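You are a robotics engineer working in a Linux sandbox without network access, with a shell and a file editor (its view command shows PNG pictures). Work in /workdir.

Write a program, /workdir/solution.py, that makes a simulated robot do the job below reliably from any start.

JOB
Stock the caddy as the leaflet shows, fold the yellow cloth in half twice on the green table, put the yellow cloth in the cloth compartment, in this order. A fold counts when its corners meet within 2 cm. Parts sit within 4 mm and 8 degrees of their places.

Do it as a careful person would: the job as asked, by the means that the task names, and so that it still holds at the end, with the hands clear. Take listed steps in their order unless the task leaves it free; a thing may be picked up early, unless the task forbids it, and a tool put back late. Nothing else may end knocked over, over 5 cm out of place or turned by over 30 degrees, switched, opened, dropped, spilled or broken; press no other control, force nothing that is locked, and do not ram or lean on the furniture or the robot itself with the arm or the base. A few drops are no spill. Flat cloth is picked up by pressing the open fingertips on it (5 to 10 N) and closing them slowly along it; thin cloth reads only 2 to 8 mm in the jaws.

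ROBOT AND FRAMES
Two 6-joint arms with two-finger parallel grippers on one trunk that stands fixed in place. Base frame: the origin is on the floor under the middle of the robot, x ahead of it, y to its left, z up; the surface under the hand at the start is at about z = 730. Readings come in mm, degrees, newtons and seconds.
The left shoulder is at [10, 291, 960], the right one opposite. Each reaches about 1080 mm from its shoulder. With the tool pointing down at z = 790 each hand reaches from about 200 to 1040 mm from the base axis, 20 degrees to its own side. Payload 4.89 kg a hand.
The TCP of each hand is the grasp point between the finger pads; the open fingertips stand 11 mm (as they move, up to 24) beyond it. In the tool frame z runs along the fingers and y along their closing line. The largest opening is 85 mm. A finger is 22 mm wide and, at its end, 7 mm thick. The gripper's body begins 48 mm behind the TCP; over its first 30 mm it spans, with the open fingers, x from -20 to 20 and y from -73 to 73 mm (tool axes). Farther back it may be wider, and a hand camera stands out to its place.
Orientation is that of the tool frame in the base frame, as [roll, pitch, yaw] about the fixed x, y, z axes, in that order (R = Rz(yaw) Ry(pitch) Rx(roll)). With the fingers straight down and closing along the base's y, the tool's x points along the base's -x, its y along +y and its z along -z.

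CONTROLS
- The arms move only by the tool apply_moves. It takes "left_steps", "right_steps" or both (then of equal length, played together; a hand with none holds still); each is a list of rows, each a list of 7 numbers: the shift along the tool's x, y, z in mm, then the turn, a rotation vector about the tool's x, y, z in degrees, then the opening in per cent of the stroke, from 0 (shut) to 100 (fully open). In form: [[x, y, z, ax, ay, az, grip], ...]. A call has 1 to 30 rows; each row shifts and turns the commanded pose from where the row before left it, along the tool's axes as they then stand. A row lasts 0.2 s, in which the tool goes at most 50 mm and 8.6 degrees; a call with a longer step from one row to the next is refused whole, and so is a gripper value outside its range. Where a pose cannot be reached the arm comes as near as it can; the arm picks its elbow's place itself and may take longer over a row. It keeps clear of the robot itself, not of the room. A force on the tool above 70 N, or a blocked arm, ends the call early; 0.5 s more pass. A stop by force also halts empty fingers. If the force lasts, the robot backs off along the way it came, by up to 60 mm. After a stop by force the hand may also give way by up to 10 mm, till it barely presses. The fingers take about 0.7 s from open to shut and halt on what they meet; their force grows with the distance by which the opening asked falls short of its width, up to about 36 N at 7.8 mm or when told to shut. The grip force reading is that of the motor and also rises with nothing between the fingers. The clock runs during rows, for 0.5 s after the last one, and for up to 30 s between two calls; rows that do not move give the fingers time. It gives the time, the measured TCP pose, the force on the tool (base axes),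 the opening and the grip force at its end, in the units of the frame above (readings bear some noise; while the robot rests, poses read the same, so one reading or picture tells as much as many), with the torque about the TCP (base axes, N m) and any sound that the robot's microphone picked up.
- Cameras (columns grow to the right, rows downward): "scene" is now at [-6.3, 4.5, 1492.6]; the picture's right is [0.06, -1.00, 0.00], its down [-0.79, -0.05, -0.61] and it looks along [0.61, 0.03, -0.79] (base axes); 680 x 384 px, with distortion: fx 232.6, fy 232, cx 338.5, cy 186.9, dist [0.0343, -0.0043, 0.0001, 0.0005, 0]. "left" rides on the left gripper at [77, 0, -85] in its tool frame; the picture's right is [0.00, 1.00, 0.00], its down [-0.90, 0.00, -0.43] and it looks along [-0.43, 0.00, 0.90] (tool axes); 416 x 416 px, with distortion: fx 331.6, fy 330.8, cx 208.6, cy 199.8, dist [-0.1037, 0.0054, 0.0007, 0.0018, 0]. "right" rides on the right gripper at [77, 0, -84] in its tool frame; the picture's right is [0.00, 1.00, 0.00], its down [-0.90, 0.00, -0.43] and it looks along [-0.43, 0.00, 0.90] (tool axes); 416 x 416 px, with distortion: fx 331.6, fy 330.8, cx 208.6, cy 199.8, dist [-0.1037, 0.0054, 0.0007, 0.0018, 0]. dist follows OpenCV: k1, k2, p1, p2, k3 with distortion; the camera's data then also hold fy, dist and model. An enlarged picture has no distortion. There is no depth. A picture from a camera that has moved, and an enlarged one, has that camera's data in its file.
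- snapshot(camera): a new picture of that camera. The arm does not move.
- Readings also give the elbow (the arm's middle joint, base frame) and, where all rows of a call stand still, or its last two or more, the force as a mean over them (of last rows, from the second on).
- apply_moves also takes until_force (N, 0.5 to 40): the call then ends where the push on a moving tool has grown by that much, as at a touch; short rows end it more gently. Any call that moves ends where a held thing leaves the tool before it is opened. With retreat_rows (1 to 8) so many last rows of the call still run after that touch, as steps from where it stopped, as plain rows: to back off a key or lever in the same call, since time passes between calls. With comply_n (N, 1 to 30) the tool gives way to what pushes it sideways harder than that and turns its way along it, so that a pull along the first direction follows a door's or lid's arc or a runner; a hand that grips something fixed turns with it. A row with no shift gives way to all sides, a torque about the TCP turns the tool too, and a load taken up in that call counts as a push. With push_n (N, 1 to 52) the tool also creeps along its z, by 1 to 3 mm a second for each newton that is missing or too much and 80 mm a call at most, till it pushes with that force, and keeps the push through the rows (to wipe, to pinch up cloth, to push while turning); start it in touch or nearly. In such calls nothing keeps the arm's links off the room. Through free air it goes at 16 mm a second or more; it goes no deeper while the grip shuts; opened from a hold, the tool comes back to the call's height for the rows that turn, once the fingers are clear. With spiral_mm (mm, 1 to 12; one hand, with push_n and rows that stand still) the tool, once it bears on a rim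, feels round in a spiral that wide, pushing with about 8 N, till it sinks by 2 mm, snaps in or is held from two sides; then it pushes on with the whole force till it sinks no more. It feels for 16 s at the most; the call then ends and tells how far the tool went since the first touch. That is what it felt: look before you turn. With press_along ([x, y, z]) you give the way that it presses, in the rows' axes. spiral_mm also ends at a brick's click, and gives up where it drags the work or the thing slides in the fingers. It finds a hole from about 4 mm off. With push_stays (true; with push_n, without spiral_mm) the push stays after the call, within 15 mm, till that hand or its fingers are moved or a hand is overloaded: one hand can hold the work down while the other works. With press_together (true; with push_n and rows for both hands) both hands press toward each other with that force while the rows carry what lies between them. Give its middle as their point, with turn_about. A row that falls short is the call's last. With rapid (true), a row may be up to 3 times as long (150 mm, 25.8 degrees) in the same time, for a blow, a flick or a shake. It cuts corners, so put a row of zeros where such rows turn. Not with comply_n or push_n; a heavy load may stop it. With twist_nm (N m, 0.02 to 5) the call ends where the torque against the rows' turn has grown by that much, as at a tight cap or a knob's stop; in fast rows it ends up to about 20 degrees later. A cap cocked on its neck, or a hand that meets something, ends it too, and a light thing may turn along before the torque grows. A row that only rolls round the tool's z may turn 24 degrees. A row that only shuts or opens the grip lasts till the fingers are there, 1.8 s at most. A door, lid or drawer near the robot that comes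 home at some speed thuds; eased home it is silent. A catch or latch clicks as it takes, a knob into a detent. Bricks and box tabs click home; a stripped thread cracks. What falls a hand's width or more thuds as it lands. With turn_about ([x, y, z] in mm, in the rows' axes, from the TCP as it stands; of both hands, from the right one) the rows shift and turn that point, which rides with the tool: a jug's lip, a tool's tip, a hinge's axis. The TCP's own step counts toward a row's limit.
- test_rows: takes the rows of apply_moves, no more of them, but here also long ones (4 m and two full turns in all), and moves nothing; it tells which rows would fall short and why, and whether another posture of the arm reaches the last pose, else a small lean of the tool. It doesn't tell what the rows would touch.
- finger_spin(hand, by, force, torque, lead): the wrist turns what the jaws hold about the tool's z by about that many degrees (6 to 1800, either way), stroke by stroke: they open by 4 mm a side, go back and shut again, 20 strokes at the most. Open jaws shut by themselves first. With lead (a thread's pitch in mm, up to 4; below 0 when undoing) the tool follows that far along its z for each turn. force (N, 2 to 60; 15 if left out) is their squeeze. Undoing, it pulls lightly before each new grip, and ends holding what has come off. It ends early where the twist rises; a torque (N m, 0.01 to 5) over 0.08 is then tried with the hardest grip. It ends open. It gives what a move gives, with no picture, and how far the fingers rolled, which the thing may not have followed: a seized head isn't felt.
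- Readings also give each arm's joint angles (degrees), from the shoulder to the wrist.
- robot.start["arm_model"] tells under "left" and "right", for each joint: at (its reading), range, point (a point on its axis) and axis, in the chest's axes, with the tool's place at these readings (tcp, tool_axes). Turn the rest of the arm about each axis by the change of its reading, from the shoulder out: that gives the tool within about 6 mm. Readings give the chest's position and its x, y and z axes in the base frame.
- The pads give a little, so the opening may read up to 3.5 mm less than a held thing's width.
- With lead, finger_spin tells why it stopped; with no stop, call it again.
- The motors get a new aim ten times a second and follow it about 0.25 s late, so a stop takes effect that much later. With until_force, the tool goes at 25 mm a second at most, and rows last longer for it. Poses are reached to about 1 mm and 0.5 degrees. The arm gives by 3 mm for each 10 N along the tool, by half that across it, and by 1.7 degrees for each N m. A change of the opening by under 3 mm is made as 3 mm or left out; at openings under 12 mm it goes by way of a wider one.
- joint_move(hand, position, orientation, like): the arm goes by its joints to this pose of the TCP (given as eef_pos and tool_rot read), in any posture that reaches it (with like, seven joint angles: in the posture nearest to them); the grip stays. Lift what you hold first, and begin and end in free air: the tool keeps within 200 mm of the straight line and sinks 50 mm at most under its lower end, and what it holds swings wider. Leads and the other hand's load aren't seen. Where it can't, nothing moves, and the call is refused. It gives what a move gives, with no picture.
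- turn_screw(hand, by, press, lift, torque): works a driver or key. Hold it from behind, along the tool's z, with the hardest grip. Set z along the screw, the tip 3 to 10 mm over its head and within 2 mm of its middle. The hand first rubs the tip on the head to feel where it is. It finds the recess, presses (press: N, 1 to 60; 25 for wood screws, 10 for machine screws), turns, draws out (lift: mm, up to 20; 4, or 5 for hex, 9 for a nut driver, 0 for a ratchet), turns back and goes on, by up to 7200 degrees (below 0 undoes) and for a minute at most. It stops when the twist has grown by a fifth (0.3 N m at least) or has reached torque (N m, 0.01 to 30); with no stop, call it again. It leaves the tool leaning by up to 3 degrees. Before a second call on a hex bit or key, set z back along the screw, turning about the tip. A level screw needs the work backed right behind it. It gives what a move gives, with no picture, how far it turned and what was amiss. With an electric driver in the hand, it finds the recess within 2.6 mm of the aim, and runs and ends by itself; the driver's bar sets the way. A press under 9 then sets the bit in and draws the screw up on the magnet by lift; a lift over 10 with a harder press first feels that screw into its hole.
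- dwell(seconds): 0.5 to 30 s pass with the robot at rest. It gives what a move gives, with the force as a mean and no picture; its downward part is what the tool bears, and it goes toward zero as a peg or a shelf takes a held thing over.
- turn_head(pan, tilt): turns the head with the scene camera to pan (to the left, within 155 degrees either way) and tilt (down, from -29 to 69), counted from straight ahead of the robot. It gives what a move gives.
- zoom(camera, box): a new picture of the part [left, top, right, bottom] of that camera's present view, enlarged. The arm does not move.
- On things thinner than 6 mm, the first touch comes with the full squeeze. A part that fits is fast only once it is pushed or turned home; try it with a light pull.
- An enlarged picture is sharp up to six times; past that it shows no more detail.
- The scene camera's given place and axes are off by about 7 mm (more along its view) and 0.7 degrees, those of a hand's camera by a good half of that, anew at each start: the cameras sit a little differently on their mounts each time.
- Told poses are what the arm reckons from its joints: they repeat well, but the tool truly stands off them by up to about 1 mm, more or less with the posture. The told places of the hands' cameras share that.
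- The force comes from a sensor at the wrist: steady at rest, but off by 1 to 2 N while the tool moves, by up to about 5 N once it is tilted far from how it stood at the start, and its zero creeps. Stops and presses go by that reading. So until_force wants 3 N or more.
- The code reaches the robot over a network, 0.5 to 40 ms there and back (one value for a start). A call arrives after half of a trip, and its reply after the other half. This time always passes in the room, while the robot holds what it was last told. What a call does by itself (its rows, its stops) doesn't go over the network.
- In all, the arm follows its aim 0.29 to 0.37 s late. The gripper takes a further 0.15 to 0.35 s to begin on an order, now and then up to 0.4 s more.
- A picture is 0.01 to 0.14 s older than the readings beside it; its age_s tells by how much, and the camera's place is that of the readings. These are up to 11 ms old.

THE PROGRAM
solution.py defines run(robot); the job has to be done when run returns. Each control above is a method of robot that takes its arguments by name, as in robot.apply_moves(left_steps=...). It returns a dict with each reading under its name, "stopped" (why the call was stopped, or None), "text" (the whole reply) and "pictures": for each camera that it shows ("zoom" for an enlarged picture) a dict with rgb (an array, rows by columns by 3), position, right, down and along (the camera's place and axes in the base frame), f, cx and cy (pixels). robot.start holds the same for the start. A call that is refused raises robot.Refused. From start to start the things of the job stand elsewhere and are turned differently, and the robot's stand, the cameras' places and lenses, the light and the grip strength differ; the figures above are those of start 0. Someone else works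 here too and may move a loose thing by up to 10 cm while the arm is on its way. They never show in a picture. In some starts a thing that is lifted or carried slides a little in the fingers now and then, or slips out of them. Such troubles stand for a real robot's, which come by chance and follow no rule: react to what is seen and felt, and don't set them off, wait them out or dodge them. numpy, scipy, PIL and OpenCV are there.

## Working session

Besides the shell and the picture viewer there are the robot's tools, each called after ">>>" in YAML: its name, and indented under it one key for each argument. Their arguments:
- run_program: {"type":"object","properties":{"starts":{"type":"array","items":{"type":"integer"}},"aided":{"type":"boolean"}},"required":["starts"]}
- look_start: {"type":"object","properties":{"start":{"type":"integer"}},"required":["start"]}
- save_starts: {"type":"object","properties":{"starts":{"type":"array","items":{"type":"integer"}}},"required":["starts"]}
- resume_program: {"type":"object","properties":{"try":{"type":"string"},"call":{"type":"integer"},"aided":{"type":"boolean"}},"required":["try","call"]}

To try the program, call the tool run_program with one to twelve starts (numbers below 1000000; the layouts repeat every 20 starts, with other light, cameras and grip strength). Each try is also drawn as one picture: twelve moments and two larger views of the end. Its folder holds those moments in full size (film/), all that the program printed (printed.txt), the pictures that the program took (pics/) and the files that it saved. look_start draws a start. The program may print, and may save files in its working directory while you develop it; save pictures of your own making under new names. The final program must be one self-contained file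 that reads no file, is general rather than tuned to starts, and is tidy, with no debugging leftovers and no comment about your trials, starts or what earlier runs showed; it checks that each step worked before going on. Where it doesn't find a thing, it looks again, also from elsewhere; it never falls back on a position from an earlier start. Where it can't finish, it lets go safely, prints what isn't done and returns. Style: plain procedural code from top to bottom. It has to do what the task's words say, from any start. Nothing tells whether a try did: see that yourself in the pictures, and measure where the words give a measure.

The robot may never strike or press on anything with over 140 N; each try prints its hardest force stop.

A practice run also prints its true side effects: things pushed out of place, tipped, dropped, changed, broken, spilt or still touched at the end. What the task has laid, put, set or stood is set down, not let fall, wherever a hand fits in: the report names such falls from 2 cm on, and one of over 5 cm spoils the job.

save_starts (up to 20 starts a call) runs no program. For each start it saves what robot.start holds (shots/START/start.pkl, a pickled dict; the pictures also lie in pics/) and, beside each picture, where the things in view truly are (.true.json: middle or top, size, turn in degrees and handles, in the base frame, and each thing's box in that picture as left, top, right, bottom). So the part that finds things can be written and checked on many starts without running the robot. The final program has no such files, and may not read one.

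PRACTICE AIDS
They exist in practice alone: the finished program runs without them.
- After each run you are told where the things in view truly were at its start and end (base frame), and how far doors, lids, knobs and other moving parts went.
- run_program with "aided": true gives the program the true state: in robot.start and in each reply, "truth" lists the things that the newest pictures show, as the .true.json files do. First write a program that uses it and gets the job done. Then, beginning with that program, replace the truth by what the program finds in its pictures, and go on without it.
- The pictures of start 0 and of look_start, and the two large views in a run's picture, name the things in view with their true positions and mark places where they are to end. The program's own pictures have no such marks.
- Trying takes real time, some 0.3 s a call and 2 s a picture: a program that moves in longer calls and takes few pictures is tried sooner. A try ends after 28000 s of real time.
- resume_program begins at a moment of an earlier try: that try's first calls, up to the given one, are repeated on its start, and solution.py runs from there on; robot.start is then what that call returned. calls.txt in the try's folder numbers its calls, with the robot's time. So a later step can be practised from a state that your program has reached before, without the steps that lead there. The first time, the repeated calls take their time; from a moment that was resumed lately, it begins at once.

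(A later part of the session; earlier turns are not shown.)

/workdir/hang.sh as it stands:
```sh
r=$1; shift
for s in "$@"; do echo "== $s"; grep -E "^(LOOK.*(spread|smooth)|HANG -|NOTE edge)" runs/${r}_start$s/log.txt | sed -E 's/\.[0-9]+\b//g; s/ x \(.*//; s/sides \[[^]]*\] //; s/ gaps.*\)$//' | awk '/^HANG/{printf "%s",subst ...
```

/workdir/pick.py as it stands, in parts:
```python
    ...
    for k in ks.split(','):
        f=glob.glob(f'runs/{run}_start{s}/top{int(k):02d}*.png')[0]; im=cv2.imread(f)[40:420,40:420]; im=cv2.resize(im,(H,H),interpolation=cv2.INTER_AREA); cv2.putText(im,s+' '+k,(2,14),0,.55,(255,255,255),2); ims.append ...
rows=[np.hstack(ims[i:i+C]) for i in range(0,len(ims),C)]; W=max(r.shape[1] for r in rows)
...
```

View /workdir/pics/m.png

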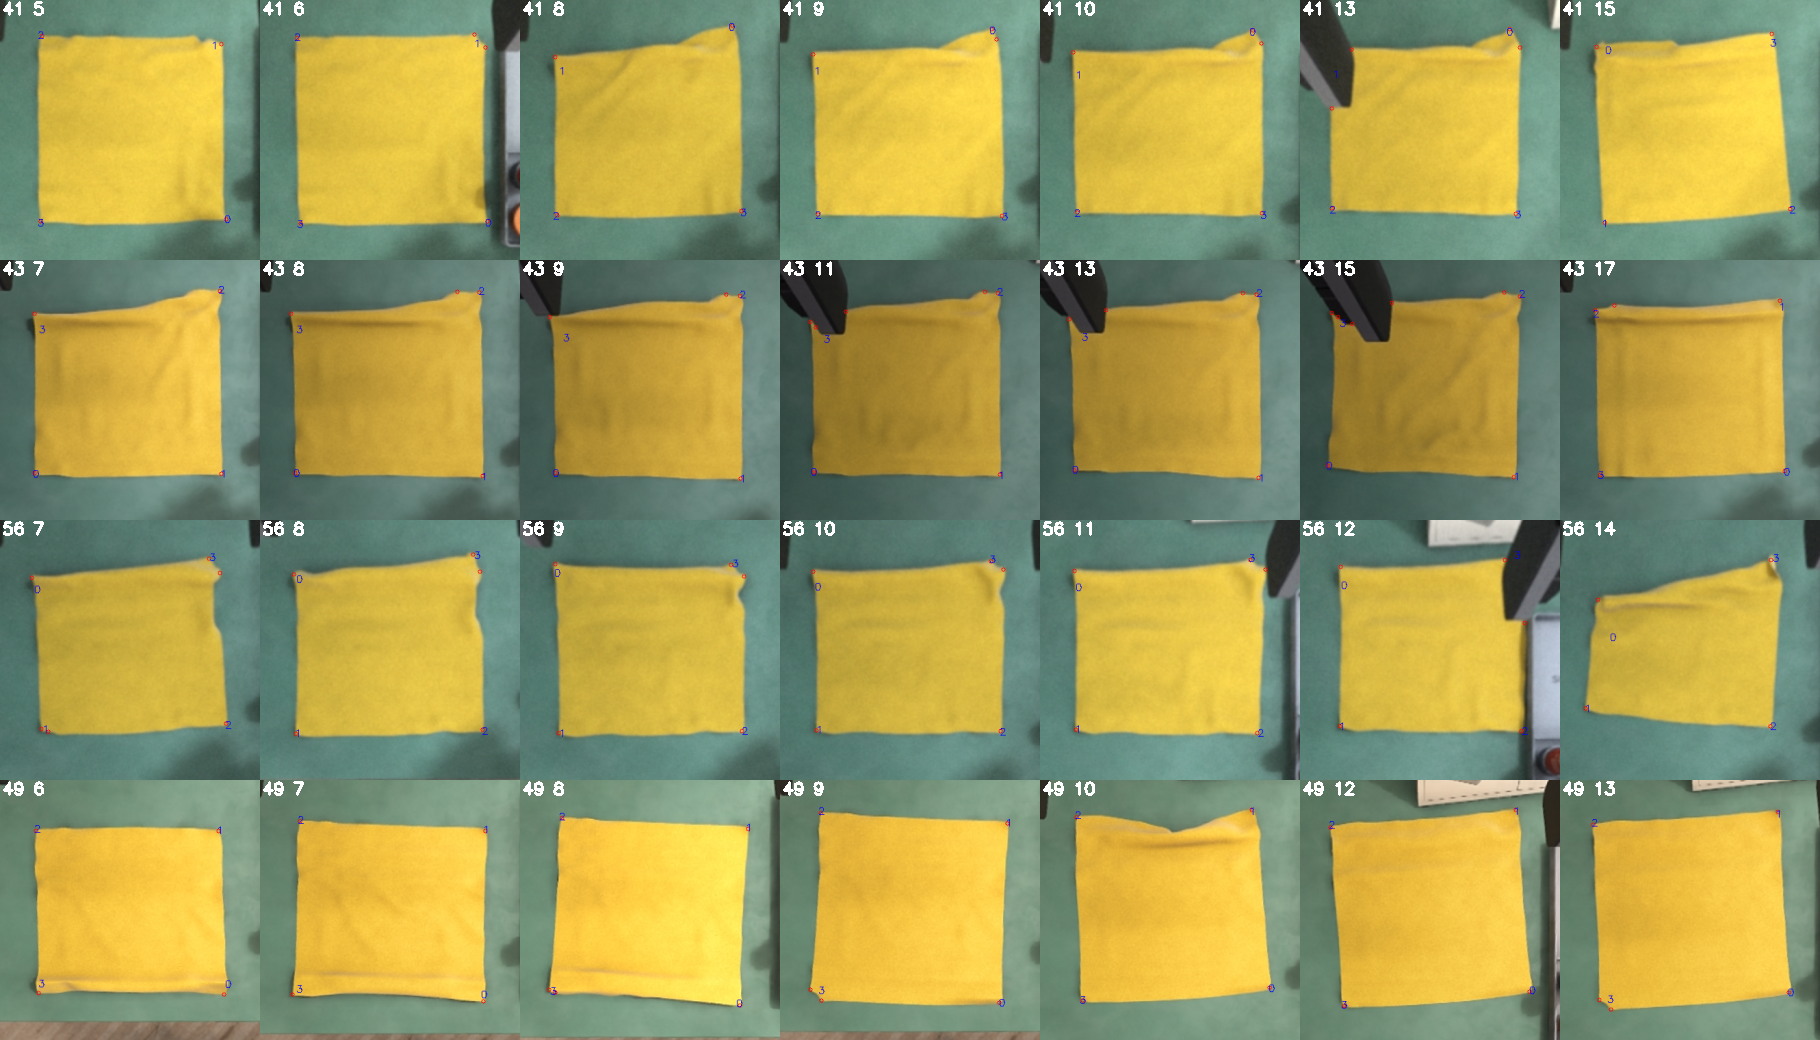

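```bash
cd /workdir && for s in 44 51 58 59; do echo == $s; grep -E "^FOLD 2|^STOW" runs/063_start$s/log.txt | sed -E 's/sides.*gaps//' | cut -c1-170; done; echo; grep -v "^ " runs/063_start55/log.txt | grep -B3 "passed its" | cut -c1-150 | head -24; echo; awk '/^FLAT/{c=1} c&&c++<10' runs/063_start55/log.txt | cut -c1-200; echo;  awk '/^FOLD 1 1/{c=1} c&&c++<12' runs/063_start55/log.txt | cut -c1-200
```

```text
== 44
FOLD 2 8 True 489.0  (3 22 10 16 21 17) ((0 6 -6) (-2 5 -8) (5 -9 8) (-3 -3 7))
FOLD 2 0 True 504.7  (2 15 6 15 16 14) ((2 4 -6) (0 2 -6) (2 -4 8) (-4 -2 6))
FOLD 2 10 True 532.4  (1 27 11 18 26 18) ((1 3 -10) (2 3 -10) (-2 -1 16) (-2 -5 6))
STOW scoop True [408.1 210.7] 450.1 0 3.5 (54 88 21 27 45 74)
FOLD 2 3 False 576.9  (78 112 21 25 43 99) ((-11 7 -4) (-12 -71 -2) (19 36 8) (4 27 -4)) [50.7 29.1 4.5] [-0.11 -1.5]
== 51
FOLD 2 8 True 366.9  (8 14 6 18 15 15) ((-6 1 7) (-1 -5 5) (1 3 -6) (7 2 -6))
FOLD 2 0 True 381.6  (7 12 6 18 14 14) ((-7 1 6) (-1 -3 6) (1 1 -6) (7 0 -6))
FOLD 2 10 True 410.7  (13 29 10 22 23 24) ((-6 -9 5) (0 -3 15) (4 2 -13) (1 9 -6))
STOW scoop True [310.1 185.4] 350.1 12 4.0 (10 54 18 36 50 38)
FOLD 2 3 True 453.2  (12 37 24 19 38 22) ((4 13 4) (6 5 13) (-14 -17 -9) (4 -2 -8)) [60.8 59.5 10.0] [3.7 7.4]
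== 58
FOLD 2 8 True 385.6  (13 4 24 16 12 23) ((-6 -2 0) (4 3 -7) (0 5 -7) (0 -6 14))
FOLD 2 0 True 400.4  (13 4 17 12 10 17) ((-6 -2 0) (4 2 -6) (0 2 -6) (0 -2 10))
FOLD 2 10 True 427.1  (22 6 33 10 26 29) ((-2 -5 9) (2 4 -11) (2 1 -16) (-2 1 17))
STOW scoop True [509.3 353.1] 550.3 6 4.0 (9 27 35 4 33 9)
FOLD 2 3 True 470.5  (10 3 18 14 12 19) ((-3 6 0) (4 0 -6) (3 -2 -6) (-3 -4 11)) [68.2 63.4 6.8] [-1.7 4.1]
== 59
FOLD 2 8 True 424.7  (14 10 5 17 19 10) ((2 -5 11) (-6 -2 -1) (0 5 -5) (4 1 -5))
FOLD 2 0 True 440.3  (9 8 4 12 13 9) ((0 -2 8) (-5 0 1) (1 2 -4) (3 0 -4))
FOLD 2 10 True 466.3  (9 16 13 33 22 27) ((-5 -1 15) (-4 -5 7) (-1 1 -7) (10 4 -14))
STOW scoop True [459.9 257.3] 499.9 6 3.6 (27 30 50 90 56 68)
FOLD 2 3 False 509.4  (18 16 93 110 30 107) ((12 28 16) (7 29 0) (1 16 -8) (-21 -74 -8)) [53.0 37.3 8.5] [1.9 3.0]

NOTE iron -144
#178 315.9 appl touch:1297 (l [401.7 222.4 773.8] F [-0.10 -0.30 0.80] w 19.6 gf 0)
#179 318.2 appl press:1265 (l [402.9 223.0 754.9] F [-2.7 3.3 30.4] w 20.8 gf 2)
#180 318.9 appl press:1265 (l [403.4 222.8 755.1] F [-1.30 1.10 9.8] w 20.0 gf 0) STOP 2 (left hand): the force on the tool passed its limit at 70 N (
--
#188 339.9 appl touch:1297 (l [421.4 402.9 773.7] F [0.10 0.30 0.70] w 19.6 gf 0)
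#189 341.3 appl press:1265 (l [421.6 403.0 755.8] F [0.50 0.10 1.8] w 19.6 gf 0)
#190 342.3 appl press:1265 (l [421.4 402.7 756.2] F [0.40 0.00 3.0] w 19.6 gf 0)
#191 343.3 appl press:1265 (l [422.1 402.7 755.5] F [0.20 0.20 1.10] w 19.6 gf 0) STOP 2 (left hand): the force on the tool passed its limit at 70 N (
#192 344.2 appl press:1265 (l [421.9 402.7 755.4] F [0.10 0.30 1.8] w 19.6 gf 0) STOP 2 (left hand): the force on the tool passed its limit at 70 N (t
#193 345.2 appl press:1265 (l [422.0 402.6 755.6] F [-0.50 0.20 1.5] w 19.6 gf 0) STOP 2 (left hand): the force on the tool passed its limit at 70 N (

FLAT 447.8 (270 273 275 269 387 382) -2.4
#236 452.8 appl touch:1297 (l [635.4 509.9 771.9] F [-0.20 0.10 1.20] w 44.4 gf 0) (r [648.8 267.1 771.1] F [0.10 -0.10 -0.60] w 44.4 gf 0)
     TEXT stops so far: 4, the hardest at 70 N
#237 454.2 appl press:1265 (l [635.4 509.9 752.7] F [-1.6 -0.30 7.5] w 44.8 gf 1) (r [648.8 266.9 752.8] F [-0.30 0.20 2.9] w 44.4 gf 0)
     TEXT stops so far: 4, the hardest at 70 N
#238 455.2 appl press:1265 (l [635.4 509.9 752.7] F [-1.5 -0.10 8.1] w 44.8 gf 1) (r [648.9 266.9 752.7] F [-0.50 -1.5 6.4] w 44.4 gf 1)
     TEXT stops so far: 4, the hardest at 70 N
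#239 456.2 appl press:1265 (l [635.5 509.9 752.6] F [-1.7 -0.50 10.7] w 44.8 gf 2) (r [648.8 266.9 752.7] F [-1.00 -0.80 6.3] w 44.4 gf 0)
     TEXT stops so far: 4, the hardest at 70 N
FLAT 561.8 (275 274 275 274 387 390) 0.30
#283 566.7 appl touch:1297 (l [554.9 417.4 772.1] F [-0.30 0.40 1.30] w 44.8 gf 0) (r [579.0 174.8 771.8] F [0.00 0.30 -0.20] w 44.0 gf 0)
     TEXT stops so far: 4, the hardest at 70 N
#284 569.0 appl press:1265 (l [555.6 418.5 752.8] F [-1.00 -0.60 11.4] w 44.4 gf 1) (r [578.2 174.5 752.9] F [0.00 -0.90 5.1] w 44.4 gf 1)
     TEXT stops so far: 4, the hardest at 70 N
#285 570.0 appl press:1265 (l [555.4 418.4 752.9] F [-0.30 0.30 6.9] w 44.4 gf 0) (r [578.3 174.6 752.8] F [-0.70 -0.80 7.7] w 44.4 gf 1)
     TEXT stops so far: 4, the hardest at 70 N
#286 571.0 appl press:1265 (l [554.9 418.2 752.6] F [0.30 0.50 8.3] w 44.4 gf 1) (r [578.2 174.6 752.8] F [-1.10 -0.80 7.5] w 44.4 gf 0)
     TEXT stops so far: 4, the hardest at 70 N

FOLD 1 1 False 595.3 sides [270.6 146.5 276.4 137.3] miss [-0.31 11.4 2.1 3.3] 0.51 gaps (276 19 274 41 273 280) 
#293 600.6 appl touch:1297 (l [652.5 273.9 772.4] F [-3.5 -0.50 -1.20] w 50.0 gf 0) (r [564.1 203.3 773.7] F [0.20 2.3 -0.70] w 50.0 gf 0)
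     TEXT stops so far: 4, the hardest at 70 N
#294 601.8 appl press:1265 (l [653.0 274.0 755.2] F [-4.8 -0.30 3.4] w 50.0 gf 0) (r [563.8 203.1 755.2] F [-0.20 2.8 2.0] w 50.0 gf 0)
     TEXT stops so far: 4, the hardest at 70 N
#295 602.8 appl press:1265 (l [653.1 273.8 754.9] F [-5.3 -1.40 7.4] w 50.4 gf 0) (r [563.8 203.1 755.0] F [-0.40 2.5 5.1] w 50.4 gf 1)
     TEXT stops so far: 4, the hardest at 70 N
#296 603.8 appl press:1265 (l [653.2 273.5 754.8] F [-5.1 -1.30 7.8] w 50.4 gf 1) (r [564.1 202.9 754.7] F [-0.10 1.5 8.5] w 50.8 gf 0)
     TEXT stops so far: 4, the hardest at 70 N
#297 606.8 appl slide_fingers:1284 (l [639.8 293.9 756.4] F [-1.9 -3.4 7.7] w 2.8 gf 6) (r [547.8 220.6 756.9] F [2.6 0.30 8.7] w 6.8 gf 17)
     TEXT stops so far: 4, the hardest at 70 N
```

```bash
cd /workdir && cat > pick2.py <<'E'
import sys,glob,cv2,numpy as np
run=sys.argv[1]; H=int(sys.argv[2]); C=int(sys.argv[3]); ims=[]
for a in sys.argv[4:]:
    s,ks=a.split(':')
    for k in ks.split(','):
        f=glob.glob(f'runs/{run}_start{s}/top{int(k):02d}*.png')[0]; im=cv2.imread(f)[110:350,110:350]; im=cv2.resize(im,(H,H),interpolation=cv2.INTER_AREA); cv2.putText(im,s+' '+k,(2,14),0,.55,(255,255,255),2); ims.append(im)
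rows=[np.hstack(ims[i:i+C]) for i in range(0,len(ims),C)]; W=max(r.shape[1] for r in rows)
cv2.imwrite('pics/m.png',np.vstack([np.pad(r,((0,0),(0,W-r.shape[1]),(0,0))) for r in rows]))
E
python3 pick2.py 063 230 8 40:14,15,16,17 44:12,13,14,15 51:7,8,9,10 58:10,11,12,13 59:11,12,13,14 53:14,15,16,17
```

```text
(no output)
```

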